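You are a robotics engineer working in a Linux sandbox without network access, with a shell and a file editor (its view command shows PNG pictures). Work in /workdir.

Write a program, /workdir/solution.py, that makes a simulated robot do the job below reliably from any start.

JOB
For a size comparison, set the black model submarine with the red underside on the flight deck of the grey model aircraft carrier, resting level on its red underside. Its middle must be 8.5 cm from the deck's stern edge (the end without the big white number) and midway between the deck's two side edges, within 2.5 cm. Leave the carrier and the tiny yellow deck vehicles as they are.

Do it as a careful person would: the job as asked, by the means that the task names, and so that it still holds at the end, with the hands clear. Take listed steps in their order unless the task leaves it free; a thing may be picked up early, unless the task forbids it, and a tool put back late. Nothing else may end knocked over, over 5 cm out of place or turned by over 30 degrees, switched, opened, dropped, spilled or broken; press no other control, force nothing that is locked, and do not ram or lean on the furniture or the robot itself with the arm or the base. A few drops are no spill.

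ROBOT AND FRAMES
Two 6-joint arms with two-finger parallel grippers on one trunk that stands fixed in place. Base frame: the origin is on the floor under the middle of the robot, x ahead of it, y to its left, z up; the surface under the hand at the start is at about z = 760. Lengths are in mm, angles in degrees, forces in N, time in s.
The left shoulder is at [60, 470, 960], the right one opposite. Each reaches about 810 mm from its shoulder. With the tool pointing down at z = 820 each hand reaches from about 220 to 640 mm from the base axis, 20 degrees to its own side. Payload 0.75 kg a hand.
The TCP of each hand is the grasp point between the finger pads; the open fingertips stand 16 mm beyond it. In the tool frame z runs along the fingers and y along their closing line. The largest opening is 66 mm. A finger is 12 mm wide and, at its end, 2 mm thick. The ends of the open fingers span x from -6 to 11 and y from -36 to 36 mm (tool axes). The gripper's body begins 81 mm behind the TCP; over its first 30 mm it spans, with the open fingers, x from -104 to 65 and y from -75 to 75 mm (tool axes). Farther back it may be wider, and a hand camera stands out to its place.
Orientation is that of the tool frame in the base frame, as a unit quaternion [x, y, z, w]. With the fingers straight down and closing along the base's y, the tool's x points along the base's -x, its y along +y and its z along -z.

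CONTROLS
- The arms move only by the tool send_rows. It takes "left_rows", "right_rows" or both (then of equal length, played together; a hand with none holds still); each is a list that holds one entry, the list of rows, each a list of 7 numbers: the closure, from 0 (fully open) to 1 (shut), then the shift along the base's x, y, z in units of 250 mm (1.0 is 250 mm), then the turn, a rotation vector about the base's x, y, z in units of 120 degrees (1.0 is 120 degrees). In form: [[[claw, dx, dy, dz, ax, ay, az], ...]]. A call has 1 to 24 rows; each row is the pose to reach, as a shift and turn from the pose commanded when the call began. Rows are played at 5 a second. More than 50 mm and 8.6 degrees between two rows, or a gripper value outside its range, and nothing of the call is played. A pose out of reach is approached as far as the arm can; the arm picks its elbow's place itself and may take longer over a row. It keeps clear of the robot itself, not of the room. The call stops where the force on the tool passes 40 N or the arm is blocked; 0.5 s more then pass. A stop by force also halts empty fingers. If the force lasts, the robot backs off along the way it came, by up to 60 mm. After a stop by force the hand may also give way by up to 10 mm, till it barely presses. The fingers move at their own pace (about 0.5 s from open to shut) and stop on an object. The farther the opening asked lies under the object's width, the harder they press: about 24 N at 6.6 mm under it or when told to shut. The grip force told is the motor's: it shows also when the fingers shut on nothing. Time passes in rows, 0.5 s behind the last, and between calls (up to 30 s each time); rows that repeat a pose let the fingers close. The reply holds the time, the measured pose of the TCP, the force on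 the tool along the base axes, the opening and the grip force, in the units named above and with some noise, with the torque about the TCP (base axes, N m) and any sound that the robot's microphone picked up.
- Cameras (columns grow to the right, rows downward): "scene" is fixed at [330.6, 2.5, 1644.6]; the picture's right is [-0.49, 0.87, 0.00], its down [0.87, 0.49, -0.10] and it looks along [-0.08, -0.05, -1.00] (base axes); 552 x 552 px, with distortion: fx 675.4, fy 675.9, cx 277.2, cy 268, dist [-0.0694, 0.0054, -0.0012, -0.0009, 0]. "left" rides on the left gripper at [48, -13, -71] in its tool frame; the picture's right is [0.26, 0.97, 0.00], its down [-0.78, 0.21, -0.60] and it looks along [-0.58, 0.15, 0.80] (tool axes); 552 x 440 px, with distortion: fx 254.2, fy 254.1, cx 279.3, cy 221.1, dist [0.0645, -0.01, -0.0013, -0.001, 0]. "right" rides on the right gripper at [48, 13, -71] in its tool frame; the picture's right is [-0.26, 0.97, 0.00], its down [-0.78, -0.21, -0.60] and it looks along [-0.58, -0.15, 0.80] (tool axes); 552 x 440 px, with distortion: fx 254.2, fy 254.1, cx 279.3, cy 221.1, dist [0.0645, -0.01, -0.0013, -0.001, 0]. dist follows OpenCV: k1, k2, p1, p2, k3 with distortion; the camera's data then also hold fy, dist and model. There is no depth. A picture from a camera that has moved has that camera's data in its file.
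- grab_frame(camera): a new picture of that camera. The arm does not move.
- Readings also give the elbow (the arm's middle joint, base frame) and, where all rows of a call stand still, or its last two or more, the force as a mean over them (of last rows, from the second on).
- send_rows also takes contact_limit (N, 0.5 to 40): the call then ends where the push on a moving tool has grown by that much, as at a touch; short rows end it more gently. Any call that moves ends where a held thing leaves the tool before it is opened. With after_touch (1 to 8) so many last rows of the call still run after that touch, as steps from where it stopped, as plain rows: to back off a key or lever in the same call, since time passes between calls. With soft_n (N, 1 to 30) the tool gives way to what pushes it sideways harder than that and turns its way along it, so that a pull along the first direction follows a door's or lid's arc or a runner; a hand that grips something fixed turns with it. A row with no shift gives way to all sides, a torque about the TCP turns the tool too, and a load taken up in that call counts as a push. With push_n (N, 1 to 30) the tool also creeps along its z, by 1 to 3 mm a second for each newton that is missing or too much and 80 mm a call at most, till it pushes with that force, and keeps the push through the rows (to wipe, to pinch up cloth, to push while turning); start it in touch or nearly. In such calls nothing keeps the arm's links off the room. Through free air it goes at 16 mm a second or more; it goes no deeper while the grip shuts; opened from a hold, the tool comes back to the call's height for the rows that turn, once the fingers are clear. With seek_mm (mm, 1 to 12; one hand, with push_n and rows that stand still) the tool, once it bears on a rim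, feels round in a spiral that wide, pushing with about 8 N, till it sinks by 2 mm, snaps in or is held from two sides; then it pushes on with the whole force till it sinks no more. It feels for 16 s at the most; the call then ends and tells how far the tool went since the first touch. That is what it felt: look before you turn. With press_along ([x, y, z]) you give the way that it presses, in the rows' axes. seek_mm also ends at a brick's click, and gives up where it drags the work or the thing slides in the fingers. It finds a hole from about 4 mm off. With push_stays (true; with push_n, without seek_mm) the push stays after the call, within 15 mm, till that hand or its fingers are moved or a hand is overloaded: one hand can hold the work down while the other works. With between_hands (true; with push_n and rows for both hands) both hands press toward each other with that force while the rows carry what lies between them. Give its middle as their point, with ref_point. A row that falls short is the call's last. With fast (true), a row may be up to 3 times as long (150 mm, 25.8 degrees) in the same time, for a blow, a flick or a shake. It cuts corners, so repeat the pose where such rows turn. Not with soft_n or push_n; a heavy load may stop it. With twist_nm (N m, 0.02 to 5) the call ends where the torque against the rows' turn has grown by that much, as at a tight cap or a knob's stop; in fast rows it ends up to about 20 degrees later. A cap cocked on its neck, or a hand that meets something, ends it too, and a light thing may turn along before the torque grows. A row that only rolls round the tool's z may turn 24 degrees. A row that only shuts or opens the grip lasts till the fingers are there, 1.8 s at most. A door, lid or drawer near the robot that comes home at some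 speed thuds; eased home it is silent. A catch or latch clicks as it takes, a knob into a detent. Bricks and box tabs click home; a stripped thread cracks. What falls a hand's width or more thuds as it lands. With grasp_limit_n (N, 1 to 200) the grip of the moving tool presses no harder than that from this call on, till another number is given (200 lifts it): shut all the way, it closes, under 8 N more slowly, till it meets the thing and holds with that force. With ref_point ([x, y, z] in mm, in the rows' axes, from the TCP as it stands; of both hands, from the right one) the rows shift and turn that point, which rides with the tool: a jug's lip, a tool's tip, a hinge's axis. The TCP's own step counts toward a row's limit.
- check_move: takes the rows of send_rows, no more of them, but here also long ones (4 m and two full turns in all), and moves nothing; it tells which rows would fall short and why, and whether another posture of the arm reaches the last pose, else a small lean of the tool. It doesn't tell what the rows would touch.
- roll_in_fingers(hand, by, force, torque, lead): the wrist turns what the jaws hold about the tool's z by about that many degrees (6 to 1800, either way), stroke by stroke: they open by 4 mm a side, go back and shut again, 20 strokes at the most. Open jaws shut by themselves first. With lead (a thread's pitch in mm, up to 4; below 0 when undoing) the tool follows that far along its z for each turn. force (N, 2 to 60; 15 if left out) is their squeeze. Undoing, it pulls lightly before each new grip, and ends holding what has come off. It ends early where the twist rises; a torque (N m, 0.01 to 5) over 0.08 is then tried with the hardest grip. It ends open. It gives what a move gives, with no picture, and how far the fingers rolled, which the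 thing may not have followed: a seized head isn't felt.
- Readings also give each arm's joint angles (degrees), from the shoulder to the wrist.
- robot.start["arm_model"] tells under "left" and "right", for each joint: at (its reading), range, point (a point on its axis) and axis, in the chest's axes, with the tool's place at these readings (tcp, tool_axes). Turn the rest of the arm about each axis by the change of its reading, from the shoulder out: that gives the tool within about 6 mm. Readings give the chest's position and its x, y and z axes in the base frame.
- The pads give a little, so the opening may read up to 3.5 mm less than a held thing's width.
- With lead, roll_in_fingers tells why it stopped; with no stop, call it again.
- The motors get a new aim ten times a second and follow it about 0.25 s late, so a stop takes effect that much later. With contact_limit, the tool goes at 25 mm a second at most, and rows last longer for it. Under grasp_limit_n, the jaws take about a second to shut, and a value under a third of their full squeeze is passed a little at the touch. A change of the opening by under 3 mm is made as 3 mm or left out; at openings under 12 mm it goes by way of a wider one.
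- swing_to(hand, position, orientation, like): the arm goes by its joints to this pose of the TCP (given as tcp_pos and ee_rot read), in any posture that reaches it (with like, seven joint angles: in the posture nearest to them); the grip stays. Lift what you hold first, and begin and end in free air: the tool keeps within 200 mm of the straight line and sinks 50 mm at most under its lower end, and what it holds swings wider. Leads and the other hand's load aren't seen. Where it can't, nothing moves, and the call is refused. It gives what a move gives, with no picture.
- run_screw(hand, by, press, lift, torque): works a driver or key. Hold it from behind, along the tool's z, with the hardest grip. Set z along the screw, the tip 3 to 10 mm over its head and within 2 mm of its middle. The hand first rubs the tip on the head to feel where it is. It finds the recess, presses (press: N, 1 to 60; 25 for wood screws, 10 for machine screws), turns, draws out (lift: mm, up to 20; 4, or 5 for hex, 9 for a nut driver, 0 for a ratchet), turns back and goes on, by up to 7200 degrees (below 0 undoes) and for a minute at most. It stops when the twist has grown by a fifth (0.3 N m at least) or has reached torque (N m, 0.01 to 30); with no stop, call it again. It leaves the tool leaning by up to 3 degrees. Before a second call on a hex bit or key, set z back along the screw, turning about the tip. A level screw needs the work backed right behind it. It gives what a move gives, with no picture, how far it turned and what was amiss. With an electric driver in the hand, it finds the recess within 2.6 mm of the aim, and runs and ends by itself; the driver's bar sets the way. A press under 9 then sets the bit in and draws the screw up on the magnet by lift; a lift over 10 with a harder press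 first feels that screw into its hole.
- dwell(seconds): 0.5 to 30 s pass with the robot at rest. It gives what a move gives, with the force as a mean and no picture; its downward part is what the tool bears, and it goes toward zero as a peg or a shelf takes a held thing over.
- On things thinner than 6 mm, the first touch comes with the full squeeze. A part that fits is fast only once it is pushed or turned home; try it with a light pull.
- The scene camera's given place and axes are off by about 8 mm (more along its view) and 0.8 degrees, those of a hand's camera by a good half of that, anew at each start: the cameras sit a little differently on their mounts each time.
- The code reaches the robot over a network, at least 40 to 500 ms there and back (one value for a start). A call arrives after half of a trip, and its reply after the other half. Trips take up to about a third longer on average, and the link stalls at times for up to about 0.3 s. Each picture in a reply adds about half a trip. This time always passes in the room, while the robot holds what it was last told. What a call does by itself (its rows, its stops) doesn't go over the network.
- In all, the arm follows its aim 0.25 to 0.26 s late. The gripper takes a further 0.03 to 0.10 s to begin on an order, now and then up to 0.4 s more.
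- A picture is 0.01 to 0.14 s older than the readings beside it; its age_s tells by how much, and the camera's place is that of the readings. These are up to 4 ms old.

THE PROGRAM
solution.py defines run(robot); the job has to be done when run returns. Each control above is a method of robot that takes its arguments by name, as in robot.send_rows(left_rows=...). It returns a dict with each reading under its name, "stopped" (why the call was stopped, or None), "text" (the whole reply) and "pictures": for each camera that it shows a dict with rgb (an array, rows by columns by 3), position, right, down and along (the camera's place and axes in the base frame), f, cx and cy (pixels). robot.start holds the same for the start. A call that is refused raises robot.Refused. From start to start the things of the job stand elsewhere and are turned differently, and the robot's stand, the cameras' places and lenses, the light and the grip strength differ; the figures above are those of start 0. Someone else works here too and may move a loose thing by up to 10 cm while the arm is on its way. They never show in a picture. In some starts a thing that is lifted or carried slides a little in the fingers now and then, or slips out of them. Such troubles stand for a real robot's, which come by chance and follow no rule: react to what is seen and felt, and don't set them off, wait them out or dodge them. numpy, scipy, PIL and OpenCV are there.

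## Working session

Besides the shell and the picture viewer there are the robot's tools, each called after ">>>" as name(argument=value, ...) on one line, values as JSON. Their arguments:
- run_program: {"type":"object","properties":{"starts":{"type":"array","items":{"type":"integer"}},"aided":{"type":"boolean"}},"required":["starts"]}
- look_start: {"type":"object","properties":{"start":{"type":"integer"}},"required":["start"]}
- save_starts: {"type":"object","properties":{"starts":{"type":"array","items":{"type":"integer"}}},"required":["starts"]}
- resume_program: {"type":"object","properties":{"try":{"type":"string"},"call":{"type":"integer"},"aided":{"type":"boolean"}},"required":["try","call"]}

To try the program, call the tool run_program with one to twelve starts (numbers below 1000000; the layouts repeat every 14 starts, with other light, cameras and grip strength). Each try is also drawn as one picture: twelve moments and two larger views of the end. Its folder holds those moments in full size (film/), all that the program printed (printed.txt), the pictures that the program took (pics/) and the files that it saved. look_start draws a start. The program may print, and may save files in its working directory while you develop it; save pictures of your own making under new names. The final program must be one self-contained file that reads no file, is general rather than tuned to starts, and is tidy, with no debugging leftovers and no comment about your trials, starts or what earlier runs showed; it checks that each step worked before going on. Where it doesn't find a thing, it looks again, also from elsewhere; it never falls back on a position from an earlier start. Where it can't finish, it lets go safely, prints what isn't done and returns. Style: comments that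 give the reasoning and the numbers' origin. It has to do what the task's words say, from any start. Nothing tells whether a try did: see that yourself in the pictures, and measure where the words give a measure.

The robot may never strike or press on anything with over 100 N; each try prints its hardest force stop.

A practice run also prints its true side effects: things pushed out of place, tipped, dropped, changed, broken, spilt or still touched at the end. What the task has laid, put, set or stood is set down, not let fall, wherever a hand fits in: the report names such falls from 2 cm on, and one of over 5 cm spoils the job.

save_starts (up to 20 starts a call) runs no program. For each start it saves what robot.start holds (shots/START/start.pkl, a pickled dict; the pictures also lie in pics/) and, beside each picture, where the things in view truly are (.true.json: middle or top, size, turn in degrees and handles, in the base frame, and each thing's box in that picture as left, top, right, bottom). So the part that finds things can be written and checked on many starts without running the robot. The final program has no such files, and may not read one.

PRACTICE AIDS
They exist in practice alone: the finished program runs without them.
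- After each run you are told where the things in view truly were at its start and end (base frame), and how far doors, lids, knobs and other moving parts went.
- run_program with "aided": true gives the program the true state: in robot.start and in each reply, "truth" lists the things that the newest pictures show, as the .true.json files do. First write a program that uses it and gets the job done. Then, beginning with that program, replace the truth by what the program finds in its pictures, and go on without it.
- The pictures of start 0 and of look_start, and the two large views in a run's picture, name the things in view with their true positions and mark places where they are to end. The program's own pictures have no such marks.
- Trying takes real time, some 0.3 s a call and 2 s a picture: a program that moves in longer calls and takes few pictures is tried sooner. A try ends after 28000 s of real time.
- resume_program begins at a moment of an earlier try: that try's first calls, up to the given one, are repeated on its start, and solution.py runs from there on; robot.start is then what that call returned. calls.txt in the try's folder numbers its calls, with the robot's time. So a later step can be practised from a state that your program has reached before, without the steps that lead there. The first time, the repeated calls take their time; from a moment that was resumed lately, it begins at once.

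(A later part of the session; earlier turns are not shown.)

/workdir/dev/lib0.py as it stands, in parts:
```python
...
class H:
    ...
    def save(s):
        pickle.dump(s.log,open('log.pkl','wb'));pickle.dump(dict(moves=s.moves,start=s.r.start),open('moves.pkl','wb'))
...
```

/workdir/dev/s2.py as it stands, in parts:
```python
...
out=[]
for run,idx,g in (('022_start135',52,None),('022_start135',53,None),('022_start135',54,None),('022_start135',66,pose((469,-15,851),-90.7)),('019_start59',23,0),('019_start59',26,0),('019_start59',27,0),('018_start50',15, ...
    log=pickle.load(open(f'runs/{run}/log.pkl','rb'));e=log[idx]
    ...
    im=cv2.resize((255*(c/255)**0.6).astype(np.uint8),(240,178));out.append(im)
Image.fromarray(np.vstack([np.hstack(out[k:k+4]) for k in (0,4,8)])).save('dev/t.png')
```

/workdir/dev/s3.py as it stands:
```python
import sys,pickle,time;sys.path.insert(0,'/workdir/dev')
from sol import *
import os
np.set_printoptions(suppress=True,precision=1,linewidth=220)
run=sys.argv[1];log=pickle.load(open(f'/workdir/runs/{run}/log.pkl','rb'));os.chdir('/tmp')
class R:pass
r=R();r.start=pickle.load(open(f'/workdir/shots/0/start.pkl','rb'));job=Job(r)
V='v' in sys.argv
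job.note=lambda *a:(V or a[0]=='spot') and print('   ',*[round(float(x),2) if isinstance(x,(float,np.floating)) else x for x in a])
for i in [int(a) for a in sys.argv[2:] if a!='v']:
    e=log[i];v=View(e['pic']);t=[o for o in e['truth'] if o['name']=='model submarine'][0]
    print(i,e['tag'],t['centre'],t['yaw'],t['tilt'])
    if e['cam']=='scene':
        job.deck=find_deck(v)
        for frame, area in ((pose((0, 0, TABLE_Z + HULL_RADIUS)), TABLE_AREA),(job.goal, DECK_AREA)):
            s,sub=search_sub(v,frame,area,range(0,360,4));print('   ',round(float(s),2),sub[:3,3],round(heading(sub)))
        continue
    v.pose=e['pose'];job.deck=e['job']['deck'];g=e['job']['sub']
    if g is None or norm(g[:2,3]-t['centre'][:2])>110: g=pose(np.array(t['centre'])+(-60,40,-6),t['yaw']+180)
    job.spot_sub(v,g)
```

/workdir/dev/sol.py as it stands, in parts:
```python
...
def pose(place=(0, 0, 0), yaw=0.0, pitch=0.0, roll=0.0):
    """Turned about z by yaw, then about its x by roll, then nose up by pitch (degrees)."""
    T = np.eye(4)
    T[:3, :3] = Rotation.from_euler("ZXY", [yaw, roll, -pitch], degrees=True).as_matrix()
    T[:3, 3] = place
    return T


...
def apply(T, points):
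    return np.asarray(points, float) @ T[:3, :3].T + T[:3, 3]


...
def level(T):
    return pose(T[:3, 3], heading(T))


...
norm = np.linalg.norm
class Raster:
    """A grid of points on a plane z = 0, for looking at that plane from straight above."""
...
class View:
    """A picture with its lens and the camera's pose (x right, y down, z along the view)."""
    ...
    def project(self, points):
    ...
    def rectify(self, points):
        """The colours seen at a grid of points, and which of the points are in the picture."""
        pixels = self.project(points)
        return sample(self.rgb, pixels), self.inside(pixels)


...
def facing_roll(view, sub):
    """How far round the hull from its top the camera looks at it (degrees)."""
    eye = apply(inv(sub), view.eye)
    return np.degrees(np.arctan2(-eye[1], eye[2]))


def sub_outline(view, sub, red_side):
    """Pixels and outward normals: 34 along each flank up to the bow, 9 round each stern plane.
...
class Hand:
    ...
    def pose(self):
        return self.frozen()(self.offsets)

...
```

```bash
cd /workdir; grep -A1 "PIC 14 " runs/018_start50/notes.txt | cut -c1-150; (OMP_NUM_THREADS=1 python3 dev/s3.py 022_start135 v 52 60 66 > /tmp/a.txt &); OMP_NUM_THREADS=1 python3 dev/s3.py 018_start50 v 14; sleep 45; cat /tmp/a.txt; cat > dev/s4.py <<'EOF'
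import sys,pickle;sys.path.insert(0,'/workdir/dev')
from sol import *
from PIL import Image
out=[]
for run,idx,g in (('022_start135',52,pose((462.9,-12.6,850),-89.7,roll=-44)),('022_start135',53,pose((465.4,-12.6,848.7),-90.2,roll=-49)),('022_start135',66,pose((472,-14,848),-91.5,roll=-49)),('019_start59',27,pose((344,89.5,769.4),-83.7,roll=-48.5))):
    e=pickle.load(open(f'runs/{run}/log.pkl','rb'))[idx];v=View(e['pic']);v.pose=e['pose']
    R=Raster(-85,85,-28,28,0.15);L=level(g)
    im=(255*(v.rectify(apply(L,R.points))[0]/255)**0.7).astype(np.uint8).copy()
    px,_=sub_outline(v,g,np.sign(facing_roll(v,g)))
    grid=v.project(apply(L,R.points))
    for p in px:
        d=norm(grid-p,axis=-1);j,i=np.unravel_index(d.argmin(),d.shape);cv2.circle(im,(int(i),int(j)),2,(0,255,0),-1)
    out.append(im)
Image.fromarray(np.vstack(out)).resize((850,1120)).save('dev/t.png')
EOF
python3 dev/s4.py
```

```text
166.2 PIC 14 left [([254.0, 250.0, 775.0], 133.0, 41), ([337.0, 387.0, 842.0], 135.0, None)]
166.2 survey 60 (0.84, 25008) shift [-5.8  0.8  4.1] [-0.8 -0.1  0.1  0.3 -0.6  0.2]
14 left 166 [254.0, 250.0, 775.0] 133.0 41
       fit 0.33 0 [244.2 257.8 770.1] -47.13 38.66 -> [246.7 251.3 764.7] -47.89 29.3
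       fit 0.33 0 [238.3 262.6 765.2] 132.87 0.0 -> [240.  257.2 763.3] 132.72 -30.34
       fit 0.13 0 [265.  217.7 765.2] -63.13 0.0 -> [262.7 220.1 759.4] -65.59 0.31
       fit 0.4 0 [238.3 262.6 765.2] 132.87 50.0 -> [219.5 283.2 765. ] 128.23 -27.38
       fit 0.47 4 [238.3 262.6 765.2] 132.87 -50.0 -> [240.3 257.1 763.4] 133.21 -39.9
       fit 0.58 2 [238.3 262.6 765.2] -47.13 50.0 -> [224.1 278.7 765.5] -47.91 44.33
       fit 0.41 0 [238.3 262.6 765.2] -47.13 -50.0 -> [246.9 251.4 764.9] -47.32 30.81
    spot 0.47 4 [240.3 257.1 763.4] [133.2  -0.3 -39.9] moved [-3.9 -0.6 -6.7]
52 left 785 [477.0, -13.0, 857.0] 90.0 42
       fit 0.68 0 [455.9 -12.9 848.7] -90.27 0.42 -> [463.9 -12.8 849.7] -91.45 -28.94
       fit 0.66 0 [459.5 -17.  848.7] -90.27 0.0 -> [463.5 -13.1 850.3] -91.53 -27.85
       fit 0.68 0 [456.4  -2.4 848.7] -90.27 0.0 -> [463.9 -12.8 849.7] -91.51 -28.37
       fit 0.68 0 [459.5 -17.  848.7] -90.27 50.0 -> [463.9 -12.8 849.6] -91.33 -28.87
       fit 0.55 4 [459.5 -17.  848.7] -90.27 -50.0 -> [460.2  13.6 855.6] -88.16 53.06
       fit 0.79 2 [459.5 -17.  848.7] 89.73 50.0 -> [462.2 -14.4 851.8] 89.26 44.36
       fit 0.78 0 [459.5 -17.  848.7] 89.73 -50.0 -> [462.3 -19.1 851.7] 90.5 -50.0
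    spot 0.79 2 [462.2 -14.4 851.8] [89.3 -0.6 44.4] moved [ 6.3 -1.5  3.1]
60 left 889 [479.0, -13.0, 856.0] 90.0 50
       fit 0.37 0 [419.  27. 850.] -90.0 0.0 -> [418.5  12.1 856.9] -93.04 0.0
       fit 0.66 0 [458.   -2.1 849.6] -94.0 0.0 -> [453.4 -12.9 842.3] -90.77 0.01
       fit 0.67 0 [460.    9.  849.6] -98.0 0.0 -> [453.4 -12.8 842.2] -91.25 0.0
       fit 0.68 0 [458.   -2.1 849.6] -94.0 50.0 -> [451.9 -12.3 846. ] -90.49 49.8
       fit 0.6 4 [458.   -2.1 849.6] -94.0 -50.0 -> [467.7  -4.2 844. ] -91.14 58.68
       fit 0.83 2 [458.   -2.1 849.6] 86.0 50.0 -> [458.7 -21.8 857.9] 89.54 56.03
       fit 0.82 0 [458.   -2.1 849.6] 86.0 -50.0 -> [458.3 -20.2 858.7] 90.02 -50.0
    spot 0.83 2 [458.7 -21.8 857.9] [89.5  0.1 56. ] moved [ 39.7 -48.8   7.9]
66 right 961 [479.0, -13.0, 856.0] 90.0 50
       fit 0.43 0 [419.  27. 850.] -90.0 0.0 -> [432.9  23.  853.8] -90.7 0.0
       fit 0.64 0 [463.3 -26.9 850.2] -90.0 0.0 -> [457.2 -18.2 846.8] -90.89 0.02
       fit 0.7 0 [461.5 -25.5 850.2] 90.0 0.0 -> [456.  -15.3 850.1] 89.78 -0.35
       fit 0.61 0 [463.3 -26.9 850.2] -90.0 50.0 -> [456.7 -21.6 847.8] -90.91 49.98
       fit 0.53 4 [463.3 -26.9 850.2] -90.0 -50.0 -> [470.7  -9.2 849.1] -91.58 51.41
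       fit 0.68 2 [463.3 -26.9 850.2] 90.0 50.0 -> [473.2 -16.5 845.6] 88.66 48.82
       fit 0.74 0 [463.3 -26.9 850.2] 90.0 -50.0 -> [455.7 -15.2 851. ] 89.23 -49.65
    spot 0.53 4 [470.7  -9.2 849.1] [-91.6   2.3  51.4] moved [ 51.7 -36.2  -0.9]
```

View /workdir/dev/t.png

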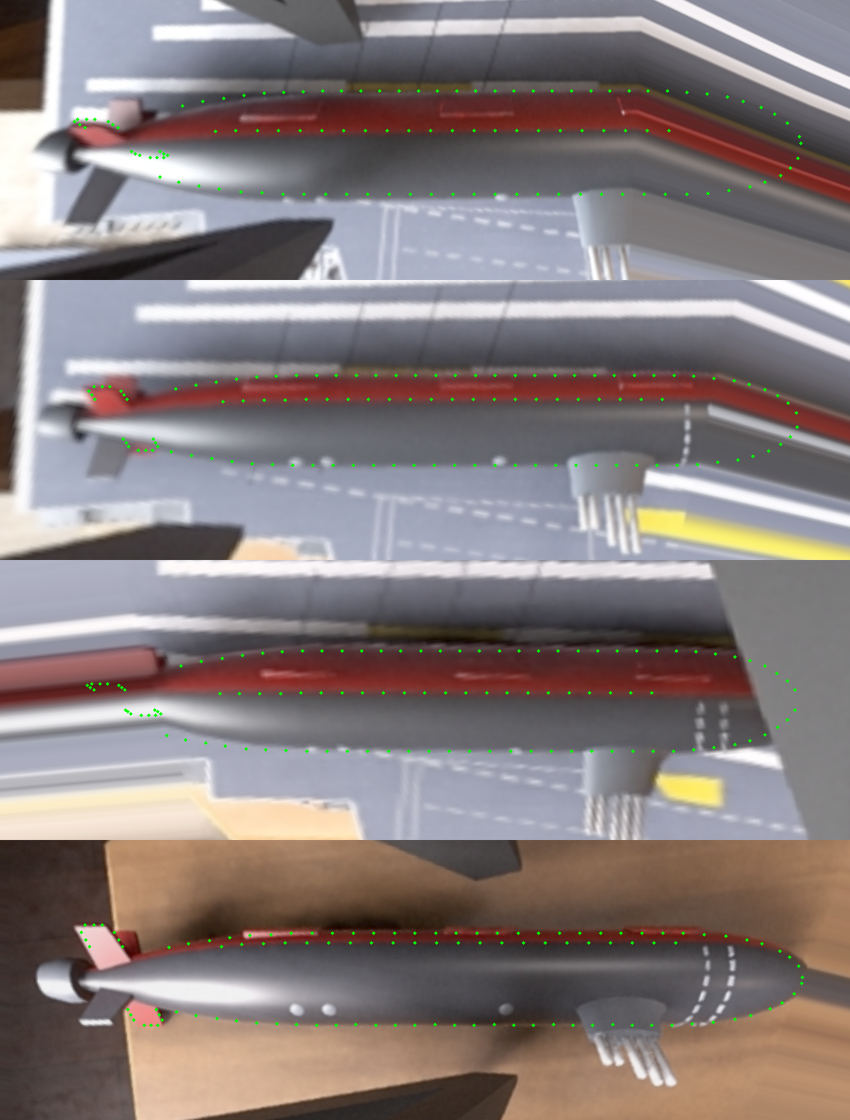

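```bash
cd /workdir; ls dev | head -100; wc -l dev/p[1-4]_*.py dev/bak16/*; ls runs | tail -20
```

```text
T_scene.npy
__pycache__
ba.py
bak16
bak2.txt
bak3.txt
bak4.txt
brief.py
build.sh
cam.py
deck0.py
deckres.pkl
e1.py
e10.py
e11.py
e12.py
e13.py
e14.py
e15.py
e16.py
e17.py
e18.py
e19.py
e2.py
e3.py
e4.py
e5.py
e6.py
e7.py
e8.py
e9.py
ed.py
empty.py
fing.py
fing2.py
fr.py
jl.py
kin.py
lib0.py
m_left_a.png
m_left_b.png
m_right_a.png
m_right_b.png
m_scene_a.png
m_scene_b.png
mk1.py
mk2.py
mkdrop.py
mont.py
mv.py
p1_vision.py
p1_vision_v1.py
p2_arm.py
p3_plan.py
p4_drop.py
p4_task.py
r1.py
res.pkl
s1.py
s2.py
s3.py
s4.py
set.pkl
showlog.py
sol.py
sol_old.py
t.png
t1.py
t2.png
t2.py
t3.py
t4.py
t5.py
t6.py
u1.py
u2.py
u3.py
u4.py
unused.py
v1.py
v2.py
v3.py
v4.py
w1.py
w2.py
w3.py
w4.py
w5.py
w6.py
x1.py
x2.py
x3.py
x4.py
   544 dev/p1_vision.py
   482 dev/p1_vision_v1.py
   306 dev/p2_arm.py
   196 dev/p3_plan.py
   504 dev/p4_drop.py
   495 dev/p4_task.py
   518 dev/bak16/p1_vision.py
   482 dev/bak16/p1_vision_v1.py
   306 dev/bak16/p2_arm.py
   198 dev/bak16/p3_plan.py
   450 dev/bak16/p4_drop.py
   441 dev/bak16/p4_task.py
  4922 total
020_start110
020_start111
021_start112
021_start113
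021_start114
021_start115
021_start116
021_start117
021_start118
021_start119
021_start120
021_start121
021_start122
021_start123
022_start126
022_start129
022_start130
022_start131
022_start135
022_start137
```

```bash
cd /workdir; cat dev/p1_vision.py
```

```text
"""Set the model submarine on the aft flight deck of the model aircraft carrier.

The arm's readings are off by several millimetres and degrees, while the hull is only 18 mm
thick.  So the scene camera gives rough places only, and every fine move is aimed with the
hand's own camera: the fingertips show where that camera sits, the deck's paint shows how the
hand truly stands, and the submarine's outline shows where it lies, on the table or in the grip.
"""
from functools import lru_cache, partial
from itertools import product

import cv2
import numpy as np
from scipy.optimize import least_squares
from scipy.spatial.transform import Rotation

# ---------------------------------------------------------------------------------------------
# Shapes, in mm, measured on the models from rectified pictures.
# ---------------------------------------------------------------------------------------------
TABLE_Z = 760.0                 # given
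BOARD_Z = TABLE_Z + 24.0        # the carrier's wooden display board
DECK_Z = TABLE_Z + 82.0

# Deck frame: x to the bow, y to port, z up.  Its origin is the spot that the job names: 85 mm
# from the stern edge and midway between the side edges (which lie 51 mm to either side there).
DECK_OUTLINE = [(-87, 30), (-51, 27), (-50, 34), (-21, 35), (-16, 51), (211, 51), (298, 62),
                (310, 19), (424, 5), (474, -5), (475, -36), (411, -49), (339, -49), (294, -85),
                (37, -76), (34, -55), (-49, -45), (-64, -35), (-84, -28)]
DECK_PAINT = [  # (width, middle line) of each white or yellow mark
    (2.8, [(-80.7, 5.0), (45.7, 15.6), (289.1, 56.4)]),
    (2.6, [(-77.4, -1.1), (67.6, 1.2), (292.5, 45.8)]),
    (3.0, [(-62.6, -12.5), (66.1, -13.8), (295.3, 28.8)]),
    (3.0, [(-51.8, -19.0), (64.4, -22.3), (296.4, 23.1)]),
    (3.0, [(40.9, 21.4), (289.1, 62.1)]),
    (3.0, [(92.4, 47.5), (158.2, 42.8)]),
    (4.0, [(293.8, 5.1), (421.8, 3.1)]),
    (4.0, [(295.5, -41.3), (437.5, -30.1)]),
    (3.0, [(-86.6, 29.8), (-83.6, -27.6)]),
    (6.5, [(62.7, -31.0), (71.4, -31.0)]),
    (6.0, [(40.8, 30.8), (53.8, 32.2)])]
ISLAND = ((95, -75, 0), (160, -22, 86))     # box round the tower, masts included

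# Submarine frame: x to its bow, z through the sail, the origin in the middle of the hull's axis.
HULL_X = [-65, -55, -45, -35, -25, 50, 56, 62, 67, 71, 73.5, 75]
HULL_R = [1.5, 5.3, 7.2, 8.5, 8.9, 8.9, 8.6, 7.8, 6.6, 4.6, 2.7, 0.0]
HULL_RADIUS = 9.0
STERN_PLANES = (-63.1, -57.0, 11.9)         # red: aft edge, fore edge, half span
WATERLINE = 84.0                            # degrees round the hull from its top to the red
ON_ITS_SIDE = 50.0                          # the roll at which its sail or fins stop it
HATCHES = np.array([(-24.2, 0, 9.3), (-18.2, 0, 9.3), (14.8, 0, 9.3)])      # light, on top

# Tool frame: corners of the fingertip on the +y side, with y counted from its gripping face.
TIP_FRONT = np.array([8.0, 0.0, 16.0])
TIP_BACK = np.array([-2.0, 0.0, 16.0])
FINGER_EDGES = [(TIP_FRONT + (4.0, 10.6, -20), TIP_FRONT + (0, 2, 0)), (TIP_FRONT, TIP_BACK),
                (TIP_BACK, TIP_BACK + (-6.9, 1.9, -20))]


# ---------------------------------------------------------------------------------------------
# Geometry.  A pose is a 4 x 4 matrix.
# ---------------------------------------------------------------------------------------------
def pose(place=(0, 0, 0), yaw=0.0, pitch=0.0, roll=0.0):
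    """Turned about z by yaw, then about its x by roll, then nose up by pitch (degrees)."""
    T = np.eye(4)
    T[:3, :3] = Rotation.from_euler("ZXY", [yaw, roll, -pitch], degrees=True).as_matrix()
    T[:3, 3] = place
    return T


def nudged(T, shift, turn=(0, 0, 0)):
    """T shifted, and turned about its own origin by a rotation vector (degrees, outer axes)."""
    out = T.copy()
    out[:3, :3] = Rotation.from_rotvec(turn, degrees=True).as_matrix() @ T[:3, :3]
    out[:3, 3] += shift
    return out


def gap(A, B):
    """The shift and the rotation vector (degrees) that take pose A to pose B, as six numbers."""
    turn = Rotation.from_matrix(B[:3, :3] @ A[:3, :3].T).as_rotvec(degrees=True)
    return np.r_[B[:3, 3] - A[:3, 3], turn]


def apply(T, points):
    return np.asarray(points, float) @ T[:3, :3].T + T[:3, 3]


def heading(T):
    return np.degrees(np.arctan2(T[1, 0], T[0, 0]))


def level(T):
    return pose(T[:3, 3], heading(T))


def between(A, B, share):
    return nudged(A, *np.split(gap(A, B) * share, 2))


def pitch_of(T):
    return np.degrees(np.arcsin(T[2, 0]))


def roll_of(T):
    return np.degrees(np.arctan2(T[2, 1], T[2, 2]))


def unit(v):
    return v / np.linalg.norm(v, axis=-1, keepdims=True)


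inv = np.linalg.inv
norm = np.linalg.norm


class Raster:
    """A grid of points on a plane z = 0, for looking at that plane from straight above."""

    def __init__(self, x0, x1, y0, y1, step):
        x, y = np.meshgrid(np.arange(x0, x1, step), np.arange(y0, y1, step))
        self.points = np.stack([x, y, np.zeros_like(x)], -1).astype(float)
        self.x, self.y, self.step = self.points[..., 0], self.points[..., 1], step

    def polygon(self, corners):
        pixels = (np.array(corners) - self.points[0, 0, :2]) / self.step
        mask = np.zeros(self.x.shape, np.uint8)
        return cv2.fillPoly(mask, [np.round(pixels).astype(np.int32)], 1) > 0


def blur(image, sigma):
    return cv2.GaussianBlur(image.astype(np.float32), (0, 0), sigma)


# ---------------------------------------------------------------------------------------------
# Pictures
# ---------------------------------------------------------------------------------------------
class View:
    """A picture with its lens and the camera's pose (x right, y down, z along the view)."""

    def __init__(self, picture):
        self.rgb = picture["rgb"].astype(np.float32)
        self.focal = np.array([picture["f"], picture.get("fy", picture["f"])])
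        self.centre = np.array([picture["cx"], picture["cy"]])
        self.dist = picture.get("dist", np.zeros(5))
        axes = np.array([picture["right"], picture["down"], picture["along"]], float).T
        self.pose = pose(picture["position"])
        self.pose[:3, :3] = Rotation.from_matrix(axes).as_matrix()

    @property
    def eye(self):
        return self.pose[:3, 3]

    def project(self, points):
        local = (points - self.eye) @ self.pose[:3, :3]
        depth = np.maximum(local[..., 2], 1.0)
        # Far outside the picture the distortion polynomial would fold points back into it.
        x, y = (np.clip(local[..., k] / depth, -1.5, 1.5) for k in (0, 1))
        k1, k2, p1, p2, k3 = self.dist
        r2 = x * x + y * y
        radial = 1 + r2 * (k1 + r2 * (k2 + r2 * k3))
        bent = np.stack([x * radial + 2 * p1 * x * y + p2 * (r2 + 2 * x * x),
                         y * radial + p1 * (r2 + 2 * y * y) + 2 * p2 * x * y], -1)
        return bent * self.focal + self.centre

    def inside(self, pixels, margin=1):
        size = np.array(self.rgb.shape[1::-1])
        return ((pixels >= margin) & (pixels <= size - 1 - margin)).all(-1)

    def black_out(self, points):
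        """Paint over the convex hull of these points."""
        cv2.fillConvexPoly(self.rgb, cv2.convexHull(self.project(points).astype(np.int32)), 0)

    def rectify(self, points):
        """The colours seen at a grid of points, and which of the points are in the picture."""
        pixels = self.project(points)
        return sample(self.rgb, pixels), self.inside(pixels)


def sample(image, pixels):
    return cv2.remap(image, pixels.astype(np.float32), None, cv2.INTER_LINEAR,
                     borderMode=cv2.BORDER_REPLICATE)


def with_normals(view, points, outward):
    """Pixels of outline points, and their outward unit normals in the picture."""
    pixels = view.project(points)
    return pixels, unit(view.project(points + 0.1 * outward) - pixels)


def search_outline(brightness, outline, sigma, weights):
    """The corrections, out of many tried, that lay a dark thing's outline on rising brightness.

    outline(x) gives pixels and outward normals for the corrections x, whose expected sizes are
    sigma.  brightness(pixels) takes a row of pixels for each outline point.
    """
    draws, best = np.random.default_rng(0).normal(size=(20000, len(sigma))), 0 * sigma
    for spread, count, width in ((1.3, 20000, 2.0), (0.4, 4000, 1.5), (0.1, 1000, 1.0)):
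        pixels, normals = outline(best * sigma)
        motion = np.stack([outline(best * sigma + step)[0] - pixels for step in np.diag(sigma)], 1)
        line = pixels[:, None] + spread * draws[:count] @ motion
        rise = (brightness(line + width * normals[:, None])
                - brightness(line - width * normals[:, None]))
        tries = best + spread * draws[:count]
        scores = np.average(np.clip(rise, -0.4, 0.8), 0, weights) - 0.004 * (tries ** 2).sum(1)
        best = tries[scores.argmax()]
    return best * sigma


def fit_outline(view, brightness, outline, sigma, x, least_step, marks=lambda x: []):
    """Refine the corrections x by moving each outline point onto the steepest rise near it.

    marks(x) gives further misses to be made small, in units of their expected error.
    Returns x, and which outline points then lie on an edge and which are in the picture.
    """
    for reach in (3, 2, 2):         # pixels
        pixels, normals = outline(x)
        offsets = np.arange(-reach, reach + 0.1, 0.25)
        line = pixels[:, None] + offsets[:, None] * normals[:, None]
        inner, outer = brightness(line - normals[:, None]), brightness(line + normals[:, None])
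        # All that is far brighter than the inside is levelled, or a line on the deck just
        # beside the edge would pass for it.
        ceiling = inner.min(1, keepdims=True) + 2
        rise = np.minimum(outer, ceiling) - np.minimum(inner, ceiling)
        best = (rise * (1 - 0.4 * (offsets / reach) ** 2)).argmax(1)
        edge = line[np.arange(len(line)), best]
        seen = view.inside(pixels, 3)
        found = seen & (rise[np.arange(len(line)), best] > least_step)

        def misses(x):
            return ((outline(x)[0] - edge) * normals).sum(1)

        def residuals(x):
            # A Cauchy loss on the edges alone: strays count little, the prior stays quadratic.
            miss = misses(x)[found] / (0.25 * reach)
            return np.r_[np.sign(miss) * np.sqrt(np.log1p(miss ** 2)), marks(x), x / sigma]

        x = least_squares(residuals, x, x_scale=np.minimum(sigma, 10), max_nfev=12).x
    return x, found & (abs(misses(x)) < 1.2), seen


# ------------------------------------------- the deck ----------------------------------------
class DeckPlan(Raster):
    """The deck's paint, drawn from the stern up to x = bow_end."""

    def __init__(self, bow_end, step):
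        super().__init__(-100, bow_end, -90, 70, step)
        self.paint = np.zeros(self.x.shape, np.float32)
        for width, corners in DECK_PAINT:
            for a, b in zip(np.array(corners[:-1]), np.array(corners[1:])):
                t = unit(b - a)
                along = (self.points[..., :2] - a) @ t
                across = (self.points[..., :2] - a) @ (-t[1], t[0])
                cover = (np.clip((width / 2 - abs(across)) / step + 0.5, 0, 1)
                         * np.clip(np.minimum(along, norm(b - a) - along) / step + 0.7, 0, 1))
                self.paint = np.maximum(self.paint, cover.astype(np.float32))
        (x0, _, _), (x1, y1, _) = ISLAND
        island = (self.x > x0) & (self.x < x1) & (self.y < y1)
        self.flat = self.polygon(DECK_OUTLINE) & ~island
        # Zero on average, so that a surface that is bright all over scores nothing.
        self.pattern = (blur(self.paint, 1.5 / step) - blur(self.paint, 5 / step)) * self.flat


AFT_DECK = DeckPlan(220, 1.0)       # as much as a hand's camera sees
WHOLE_DECK = DeckPlan(480, 1.0)
ROUGH_DECK = DeckPlan(300, 2.0)


def painted(view, points, step):
    """Thin bright marks (0 to 1) at a grid of points, the level round them, and what is seen."""
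    colours, seen = view.rectify(points)
    red = np.ascontiguousarray(colours[..., 0])     # white and yellow both stand out in red
    size = int(9 / step) | 1                        # wider than any mark
    ground = cv2.morphologyEx(red, cv2.MORPH_OPEN, np.ones((size, size), np.uint8))
    full = np.minimum(0.7 * ground + 15, np.maximum(255 - ground, 30))
    return np.clip((red - ground) / full, 0, 1) * seen, ground, seen


def search_deck(view, plan, guess, span, turns):
    """Best match of the paint for each turn, within span of the guess; the best ones first."""
    area = Raster(-100 - span, plan.x.max() + span + 1, -90 - span, 70 + span, plan.step)
    matches = []
    for turn in turns:
        turned = guess @ pose(yaw=turn)
        marks = painted(view, apply(turned, area.points), plan.step)[0]
        scores = cv2.matchTemplate(blur(marks, 1 / plan.step), plan.pattern, cv2.TM_CCORR)
        _, score, _, (i, j) = cv2.minMaxLoc(scores)
        matches.append((score, turned @ pose((i * plan.step - span, j * plan.step - span, 0))))
    return [match for _, match in sorted(matches, key=lambda m: -m[0])]


def fit_deck(view, plan, guess, shift_sigma, turn_sigma):
    """Align the paint with the picture in all six axes, turning about the camera.

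    Returns the deck's pose as this camera sees it, the correlation, and the area used (mm2).
    """
    prior = np.repeat([shift_sigma, np.radians(turn_sigma)], 3) ** -2.0
    in_camera = inv(view.pose) @ guess
    x = np.zeros(6)
    for sigma in [3.0] * 6 + [2.0] * 6 + [1.2] * 6:
        deck = nudged(view.pose, x[:3], np.degrees(x[3:])) @ in_camera
        points = apply(deck, plan.points)
        marks, ground, seen = painted(view, points, plan.step)
        if (seen & plan.flat).sum() < 2000:
            return deck, 0.0, 0
        # Fingers, arms and the submarine are much darker than the deck; so is the floor astern.
        lit = (ground > 0.55 * np.percentile(ground[seen & plan.flat], 70)) | (plan.x < -78)
        use = (cv2.erode((seen & lit).astype(np.uint8), np.ones((5, 5))) > 0) & plan.flat
        cover = blur(use, sigma) + 1e-3
        image, model = blur(marks * use, sigma) / cover, blur(plan.paint * use, sigma) / cover
        if use.sum() < 2000 or min(model[use].std(), image[use].std()) < 0.01:
            return deck, 0.0, 0
        gain, bias = np.polyfit(model[use], image[use], 1)
        miss = image[use] - gain * model[use] - bias
        # How the model's brightness along each ray changes as the deck moves in space.
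        rays, up = points[use] - view.eye, deck[:3, 2]
        slope = np.stack(np.gradient(model)[::-1], -1)[use] @ deck[:3, :2].T
        slope -= np.outer((slope * rays).sum(1) / (rays @ up), up)
        J = -gain * np.c_[slope, np.cross(rays, slope)]
        # Blurred samples are not independent: about 4 pi sigma^2 of them count as one.
        noise = max(1.5 * miss.std(), 0.02)
        weighted = J.T / (noise ** 2 + miss ** 2) / (4 * np.pi * sigma ** 2)
        x += np.linalg.solve(weighted @ J + np.diag(prior), weighted @ miss - prior * x)
    return deck, np.corrcoef(model[use], image[use])[0, 1], int(use.sum())


def find_deck(view, turn_sigma=0.8, last=None):
    """The deck's pose: near its last one, else at any place and turn before the robot; or None.

    turn_sigma is the camera's error, by default as stated for the scene camera.
    """
    if last is None:
        rough = search_deck(view, ROUGH_DECK, pose((450, 0, DECK_Z)), 560, range(0, 360, 3))[:3]
    starts = [search_deck(view, AFT_DECK, guess, 12, (-2, -1, 0, 1, 2))[0]
              for guess in (rough if last is None else [last])]
    deck, match, area = max((fit_deck(view, WHOLE_DECK, start, 8.0, turn_sigma)
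                             for start in starts), key=lambda fit: fit[1])
    view.match = (round(float(match), 2), area)  #DBG
    if match < 0.6 or area < 12000:
        return None if last is None else find_deck(view, turn_sigma)
    # The deck's height is known better than its distance from the camera.
    ray = deck[:3, 3] - view.eye
    return pose(view.eye + ray * (DECK_Z - view.eye[2]) / ray[2], heading(deck))


def deck_in_hand_view(view, guess, span, turn_sigma, plan=AFT_DECK):
    """The deck's pose as a hand's camera sees it, within span of the guess, or None."""
    turns = np.linspace(-1, 1, 11) * (4 if span < 30 else 10 if span < 100 else 15)
    starts = search_deck(view, plan, guess, span, turns)[:3]
    deck, match, area = max((fit_deck(view, plan, start, 3 * turn_sigma + 2, turn_sigma)
                             for start in starts), key=lambda fit: fit[1])
    view.match = (round(float(match), 2), area)  #DBG
    return deck if match > 0.65 and area > 3000 else None


# ----------------------------------------- the fingers ---------------------------------------
def camera_shift(view, opening):
    """How far a hand's camera sits from its stated place (view in the tool frame), or None."""
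    t = np.linspace(0.15, 0.85, 10)[:, None]
    points = np.concatenate([a + t * (b - a) for a, b in FINGER_EDGES]) + (0, opening / 2, 0)
    ways = np.repeat([unit(b - a) for a, b in FINGER_EDGES], len(t), 0)
    points, ways = np.r_[points, points * (1, -1, 1)], np.r_[ways, -ways * (1, -1, 1)]
    outward = np.cross(unit(points - view.eye), ways)
    brightness = partial(sample, blur(2 * np.log(view.rgb.mean(2) + 15), 0.8))

    def outline(x):
        return with_normals(view, points - x, outward)

    sigma = np.full(3, 6.0)         # a little over the stated error
    x = search_outline(brightness, outline, sigma, None)
    x, on_edge, _ = fit_outline(view, brightness, outline, sigma, x, 0.16)
    return x if on_edge.reshape(2, -1).mean(1).min() > 0.55 else None


# ---------------------------------------- the submarine --------------------------------------
def redness(rgb):
    """About 0.45 on the red paint, 0 on anything grey and under 0.15 on wood."""
    r, g, b = np.moveaxis(rgb, -1, 0)
    return (r - 2 * g + b) / (r + g + b + 30)


def lightness(rgb):
    """Falls by 1.5 or more from wood or deck to either hull colour, little between the two."""
    return np.log(rgb + 8) @ np.float32([1.0, 1.5, -0.5])


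def yellowness(rgb):
    """About 0.5 on wood, -0.2 on the deck and 0 on either hull colour, in light or shade."""
    return np.log((rgb[..., 1] + 8) / (rgb[..., 2] + 8))


def search_sub(view, frame, area, turns):
    """Best (score, pose) of a dark hull on the plane z = 0 of frame.

    Its stern planes must show red; or, as when it lies on its side, a whole flank.
    """
    colours, seen = view.rectify(apply(frame, area.points))
    red = np.clip((redness(colours) - 0.12) / 0.2, 0, 1) * seen
    # Against wood the hull is told by its lack of colour, against the grey deck by its darkness.
    warmth = (colours[..., 0] - colours[..., 2]) / (colours[..., 0] + colours[..., 2] + 10)
    grey = np.clip((0.25 - warmth) / 0.15, 0, 1) * np.clip((190 - colours[..., 1]) / 60, 0, 1)
    disc = cv2.getStructuringElement(cv2.MORPH_ELLIPSE, (int(30 / area.step) | 1,) * 2)
    dark = np.clip(cv2.morphologyEx(lightness(colours), cv2.MORPH_BLACKHAT, disc) - 0.3, 0, 1)
    hulls = [np.maximum(hull, red) * seen for hull in (grey, dark)]

    def mean_over(image, part, rim):
        kernel = part / part.sum() - rim / rim.sum()
        return np.maximum(cv2.filter2D(image.astype(np.float32), -1, kernel.astype(np.float32),
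                                       borderType=cv2.BORDER_CONSTANT), 0)

    half = area.step * np.ceil(85 / area.step)
    stamp = Raster(-half, half + 0.1, -half, half + 0.1, area.step).points
    aft, fore, span = STERN_PLANES
    best = (0.0, frame)
    for turn in turns:
        x, y, _ = np.moveaxis(apply(pose(yaw=-turn), stamp), -1, 0)
        out = np.hypot(y, np.maximum(x - 75, 0)) - np.interp(x, HULL_X, HULL_R)
        body, rim = (out < -1) & (x > fore), (out > 2) & (out < 9) & (x > fore + 5)
        planes = (x > aft - 1) & (x < fore + 1) & (abs(y) > 4) & (abs(y) < span)
        astern = (x > aft - 14) & (x < aft - 5) & (abs(y) < span)
        reds = [mean_over(red, planes, astern)]
        reds.append(2 * np.minimum(*(mean_over(red, body & end, rim) for end in (x < 0, x > 0))))
        scores = (np.maximum(*(mean_over(hull, body, rim) for hull in hulls))
                  * np.sqrt(np.maximum(*reds)))
        j, i = np.unravel_index(scores.argmax(), scores.shape)
        if scores[j, i] > best[0]:
            best = (scores[j, i], frame @ pose(area.points[j, i], turn))
    return best


def facing_roll(view, sub):
    """How far round the hull from its top the camera looks at it (degrees)."""
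    eye = apply(inv(sub), view.eye)
    return np.degrees(np.arctan2(-eye[1], eye[2]))


def sub_outline(view, sub, red_side):
    """Pixels and outward normals: 34 along each flank up to the bow, 9 round each stern plane.

    Unless red_side is 0, 22 more follow along the waterline on that side.
    """
    x = np.r_[np.arange(-50.0, 56, 4), 58, 62, 65, 68, 70.5, 72.5, 74]
    radius = np.interp(x, HULL_X, HULL_R)
    taper = np.interp(x - 0.5, HULL_X, HULL_R) - np.interp(x + 0.5, HULL_X, HULL_R)
    eye = apply(inv(sub), view.eye)
    toward = unit(eye * (0, 1, 1))
    # On each cross section, the two points where the line of sight grazes the hull.
    sine = np.clip((radius - taper * (eye[0] - x)) / norm(eye[1:]), -0.95, 0.95)[:, None]
    points, outward = [], []
    for side in (1, -1):
        radial = sine * toward + side * np.sqrt(1 - sine ** 2) * np.cross((1, 0, 0), toward)
        points.append(np.outer(x, (1, 0, 0)) + radius[:, None] * radial)
        outward.append(radial + np.outer(taper, (1, 0, 0)))
    aft, fore, span = STERN_PLANES
    for side, k in product((1, -1), (-1.5, 0, 1.5)):
        points.append([(aft, side * (9 + k), 0), (fore, side * (9 + k), 0),
                       ((aft + fore) / 2 + k, side * span, 0)])
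        outward.append([(-1, 0, 0), (1, 0, 0), (0, side, 0)])
    if red_side:
        turned = pose(roll=red_side * WATERLINE)
        points.append(apply(turned, np.c_[x, 0 * x, radius][3:25]))
        outward.append([red_side * turned[:3, 1]] * 22)
    points, outward = np.concatenate(points), unit(np.concatenate(outward))
    return with_normals(view, apply(sub, points), outward @ sub[:3, :3].T)


def hull_skin(view, sub, x):
    """The hull's visible side unrolled: its colours, its points, and the roll of each row."""
    rolls = facing_roll(view, sub) + np.arange(-66, 66.1, 1.5)
    x, angle = np.meshgrid(x, np.radians(rolls))
    radius = np.interp(x, HULL_X, HULL_R)
    points = apply(sub, np.stack([x, -radius * np.sin(angle), radius * np.cos(angle)], -1))
    return view.rectify(points)[0], points, rolls


def find_hatches(view, sub):
    """The hatches that show, their pixels and the roll that they tell; or None.

    Two of the three will do, as one may lie in a glint or behind a finger.
    """
    x = np.arange(-40, 30, 0.25)
    colours, points, rolls = hull_skin(view, sub, x)
    # Glints run along the hull, so only what is short that way counts: a hatch is 3 mm wide.
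    green = blur(np.log(colours[..., 1] + 15), 1.5)
    spots = cv2.morphologyEx(green, cv2.MORPH_TOPHAT, np.ones((1, 19), np.uint8))
    strength = blur(spots, 3) - blur(spots, 9)
    shift, scale = np.meshgrid(np.arange(-11, 11, 0.25), np.arange(0.92, 1.085, 0.01))
    columns = np.searchsorted(x, shift.reshape(-1, 1) + scale.reshape(-1, 1) * HATCHES[:, 0])
    each = strength[:, columns]
    row, best = np.unravel_index((np.median(each, -1) + each.mean(-1)).argmax(), each.shape[:2])
    shown = each[row, best] > 0.04
    if shown.sum() < 2 or each[row, best].sum() < 0.15:
        return None
    centres = []
    for column in columns[best][shown]:
        window = np.s_[max(row - 9, 0):row + 10, max(column - 9, 0):column + 10]
        peak = spots[window].max()
        weight = np.clip(spots[window] - 0.3 * peak, 0, 0.3 * peak)
        centres.append(np.average(points[window].reshape(-1, 3), 0, weight.ravel()))
    return HATCHES[shown], view.project(np.array(centres)), rolls[row]


def fit_sub(view, guess, sigma):
    """Refine the submarine's pose; sigma for its x, y, z, yaw and pitch, whatever its roll.

    Returns the pose, the share of the outline in the picture that lies on edges, and how many
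    marks were seen: hatches, and the waterline for two.  Without any the roll is the guess's.
    """
    def unrolled(T):
        return pose(T[:3, 3], heading(T), pitch_of(T))

    def moved(x):
        return start @ pose(x[:3], x[3], x[4]) @ pose(roll=x[5])

    def outline(x):
        return sub_outline(view, moved(x), red_side)

    def brightness(pixels):
        return np.r_[sample(unlike, pixels[:68]), sample(unred, pixels[68:])]

    # In shadow, wood and deck are as dark as the hull, but they keep their yellow or blue tint.
    cast = np.median(yellowness(hull_skin(view, guess, np.arange(-40.0, 50))[0]))
    tint = abs(blur(yellowness(view.rgb), 0.7) - np.clip(cast, -0.1, 0.1))
    unlike, unred = blur(lightness(view.rgb) + 2 * tint, 0.7), blur(-4 * redness(view.rgb), 0.7)
    start, roll, fits = unrolled(guess), np.r_[np.zeros(5), roll_of(guess)], []
    # Seen from over 35 degrees off its top, the red shows as a strip of 2 mm and more.
    off_top = facing_roll(view, guess)
    red_side = np.sign(off_top) if abs(off_top) > 35 else 0
    weights = np.repeat([1, 2, 2], [68, 18, 22 if red_side else 0])
    # Hull and shadow together pass for a nearer hull, so also search with the distance held.
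    for free in (0.1, 1.0):
        x = roll + search_outline(brightness, lambda x: outline(roll + x),
                                  np.r_[sigma, 0] * (1, 1, free, 1, free, 0), weights)
        x, on_edge, seen = fit_outline(view, brightness, outline, np.r_[sigma, 1000], x, 0.25,
                                       lambda x: (x[5] - roll[5]) / (6 if red_side else 1))
        hatches, pixels, x[5] = find_hatches(view, unrolled(moved(x))) or ([], [], x[5])
        if len(hatches):
            x, on_edge, seen = fit_outline(
                view, brightness, outline, np.r_[sigma, 1000], x, 0.25,
                lambda x: (view.project(apply(moved(x), hatches)) - pixels).ravel() / 0.25)
        waterline = on_edge[86:].sum() > 11
        # Hatches far round to one side, with no red on the other, tell of an outline gone astray.
        astray = abs(facing_roll(view, moved(x))) > 45 and not waterline
        marks = 0 if astray else len(hatches) + 2 * waterline
        fits.append((moved(x), on_edge.sum() / max(seen.sum(), 30), marks))
    return max(fits, key=lambda fit: fit[1] + 0.1 * fit[2])
```

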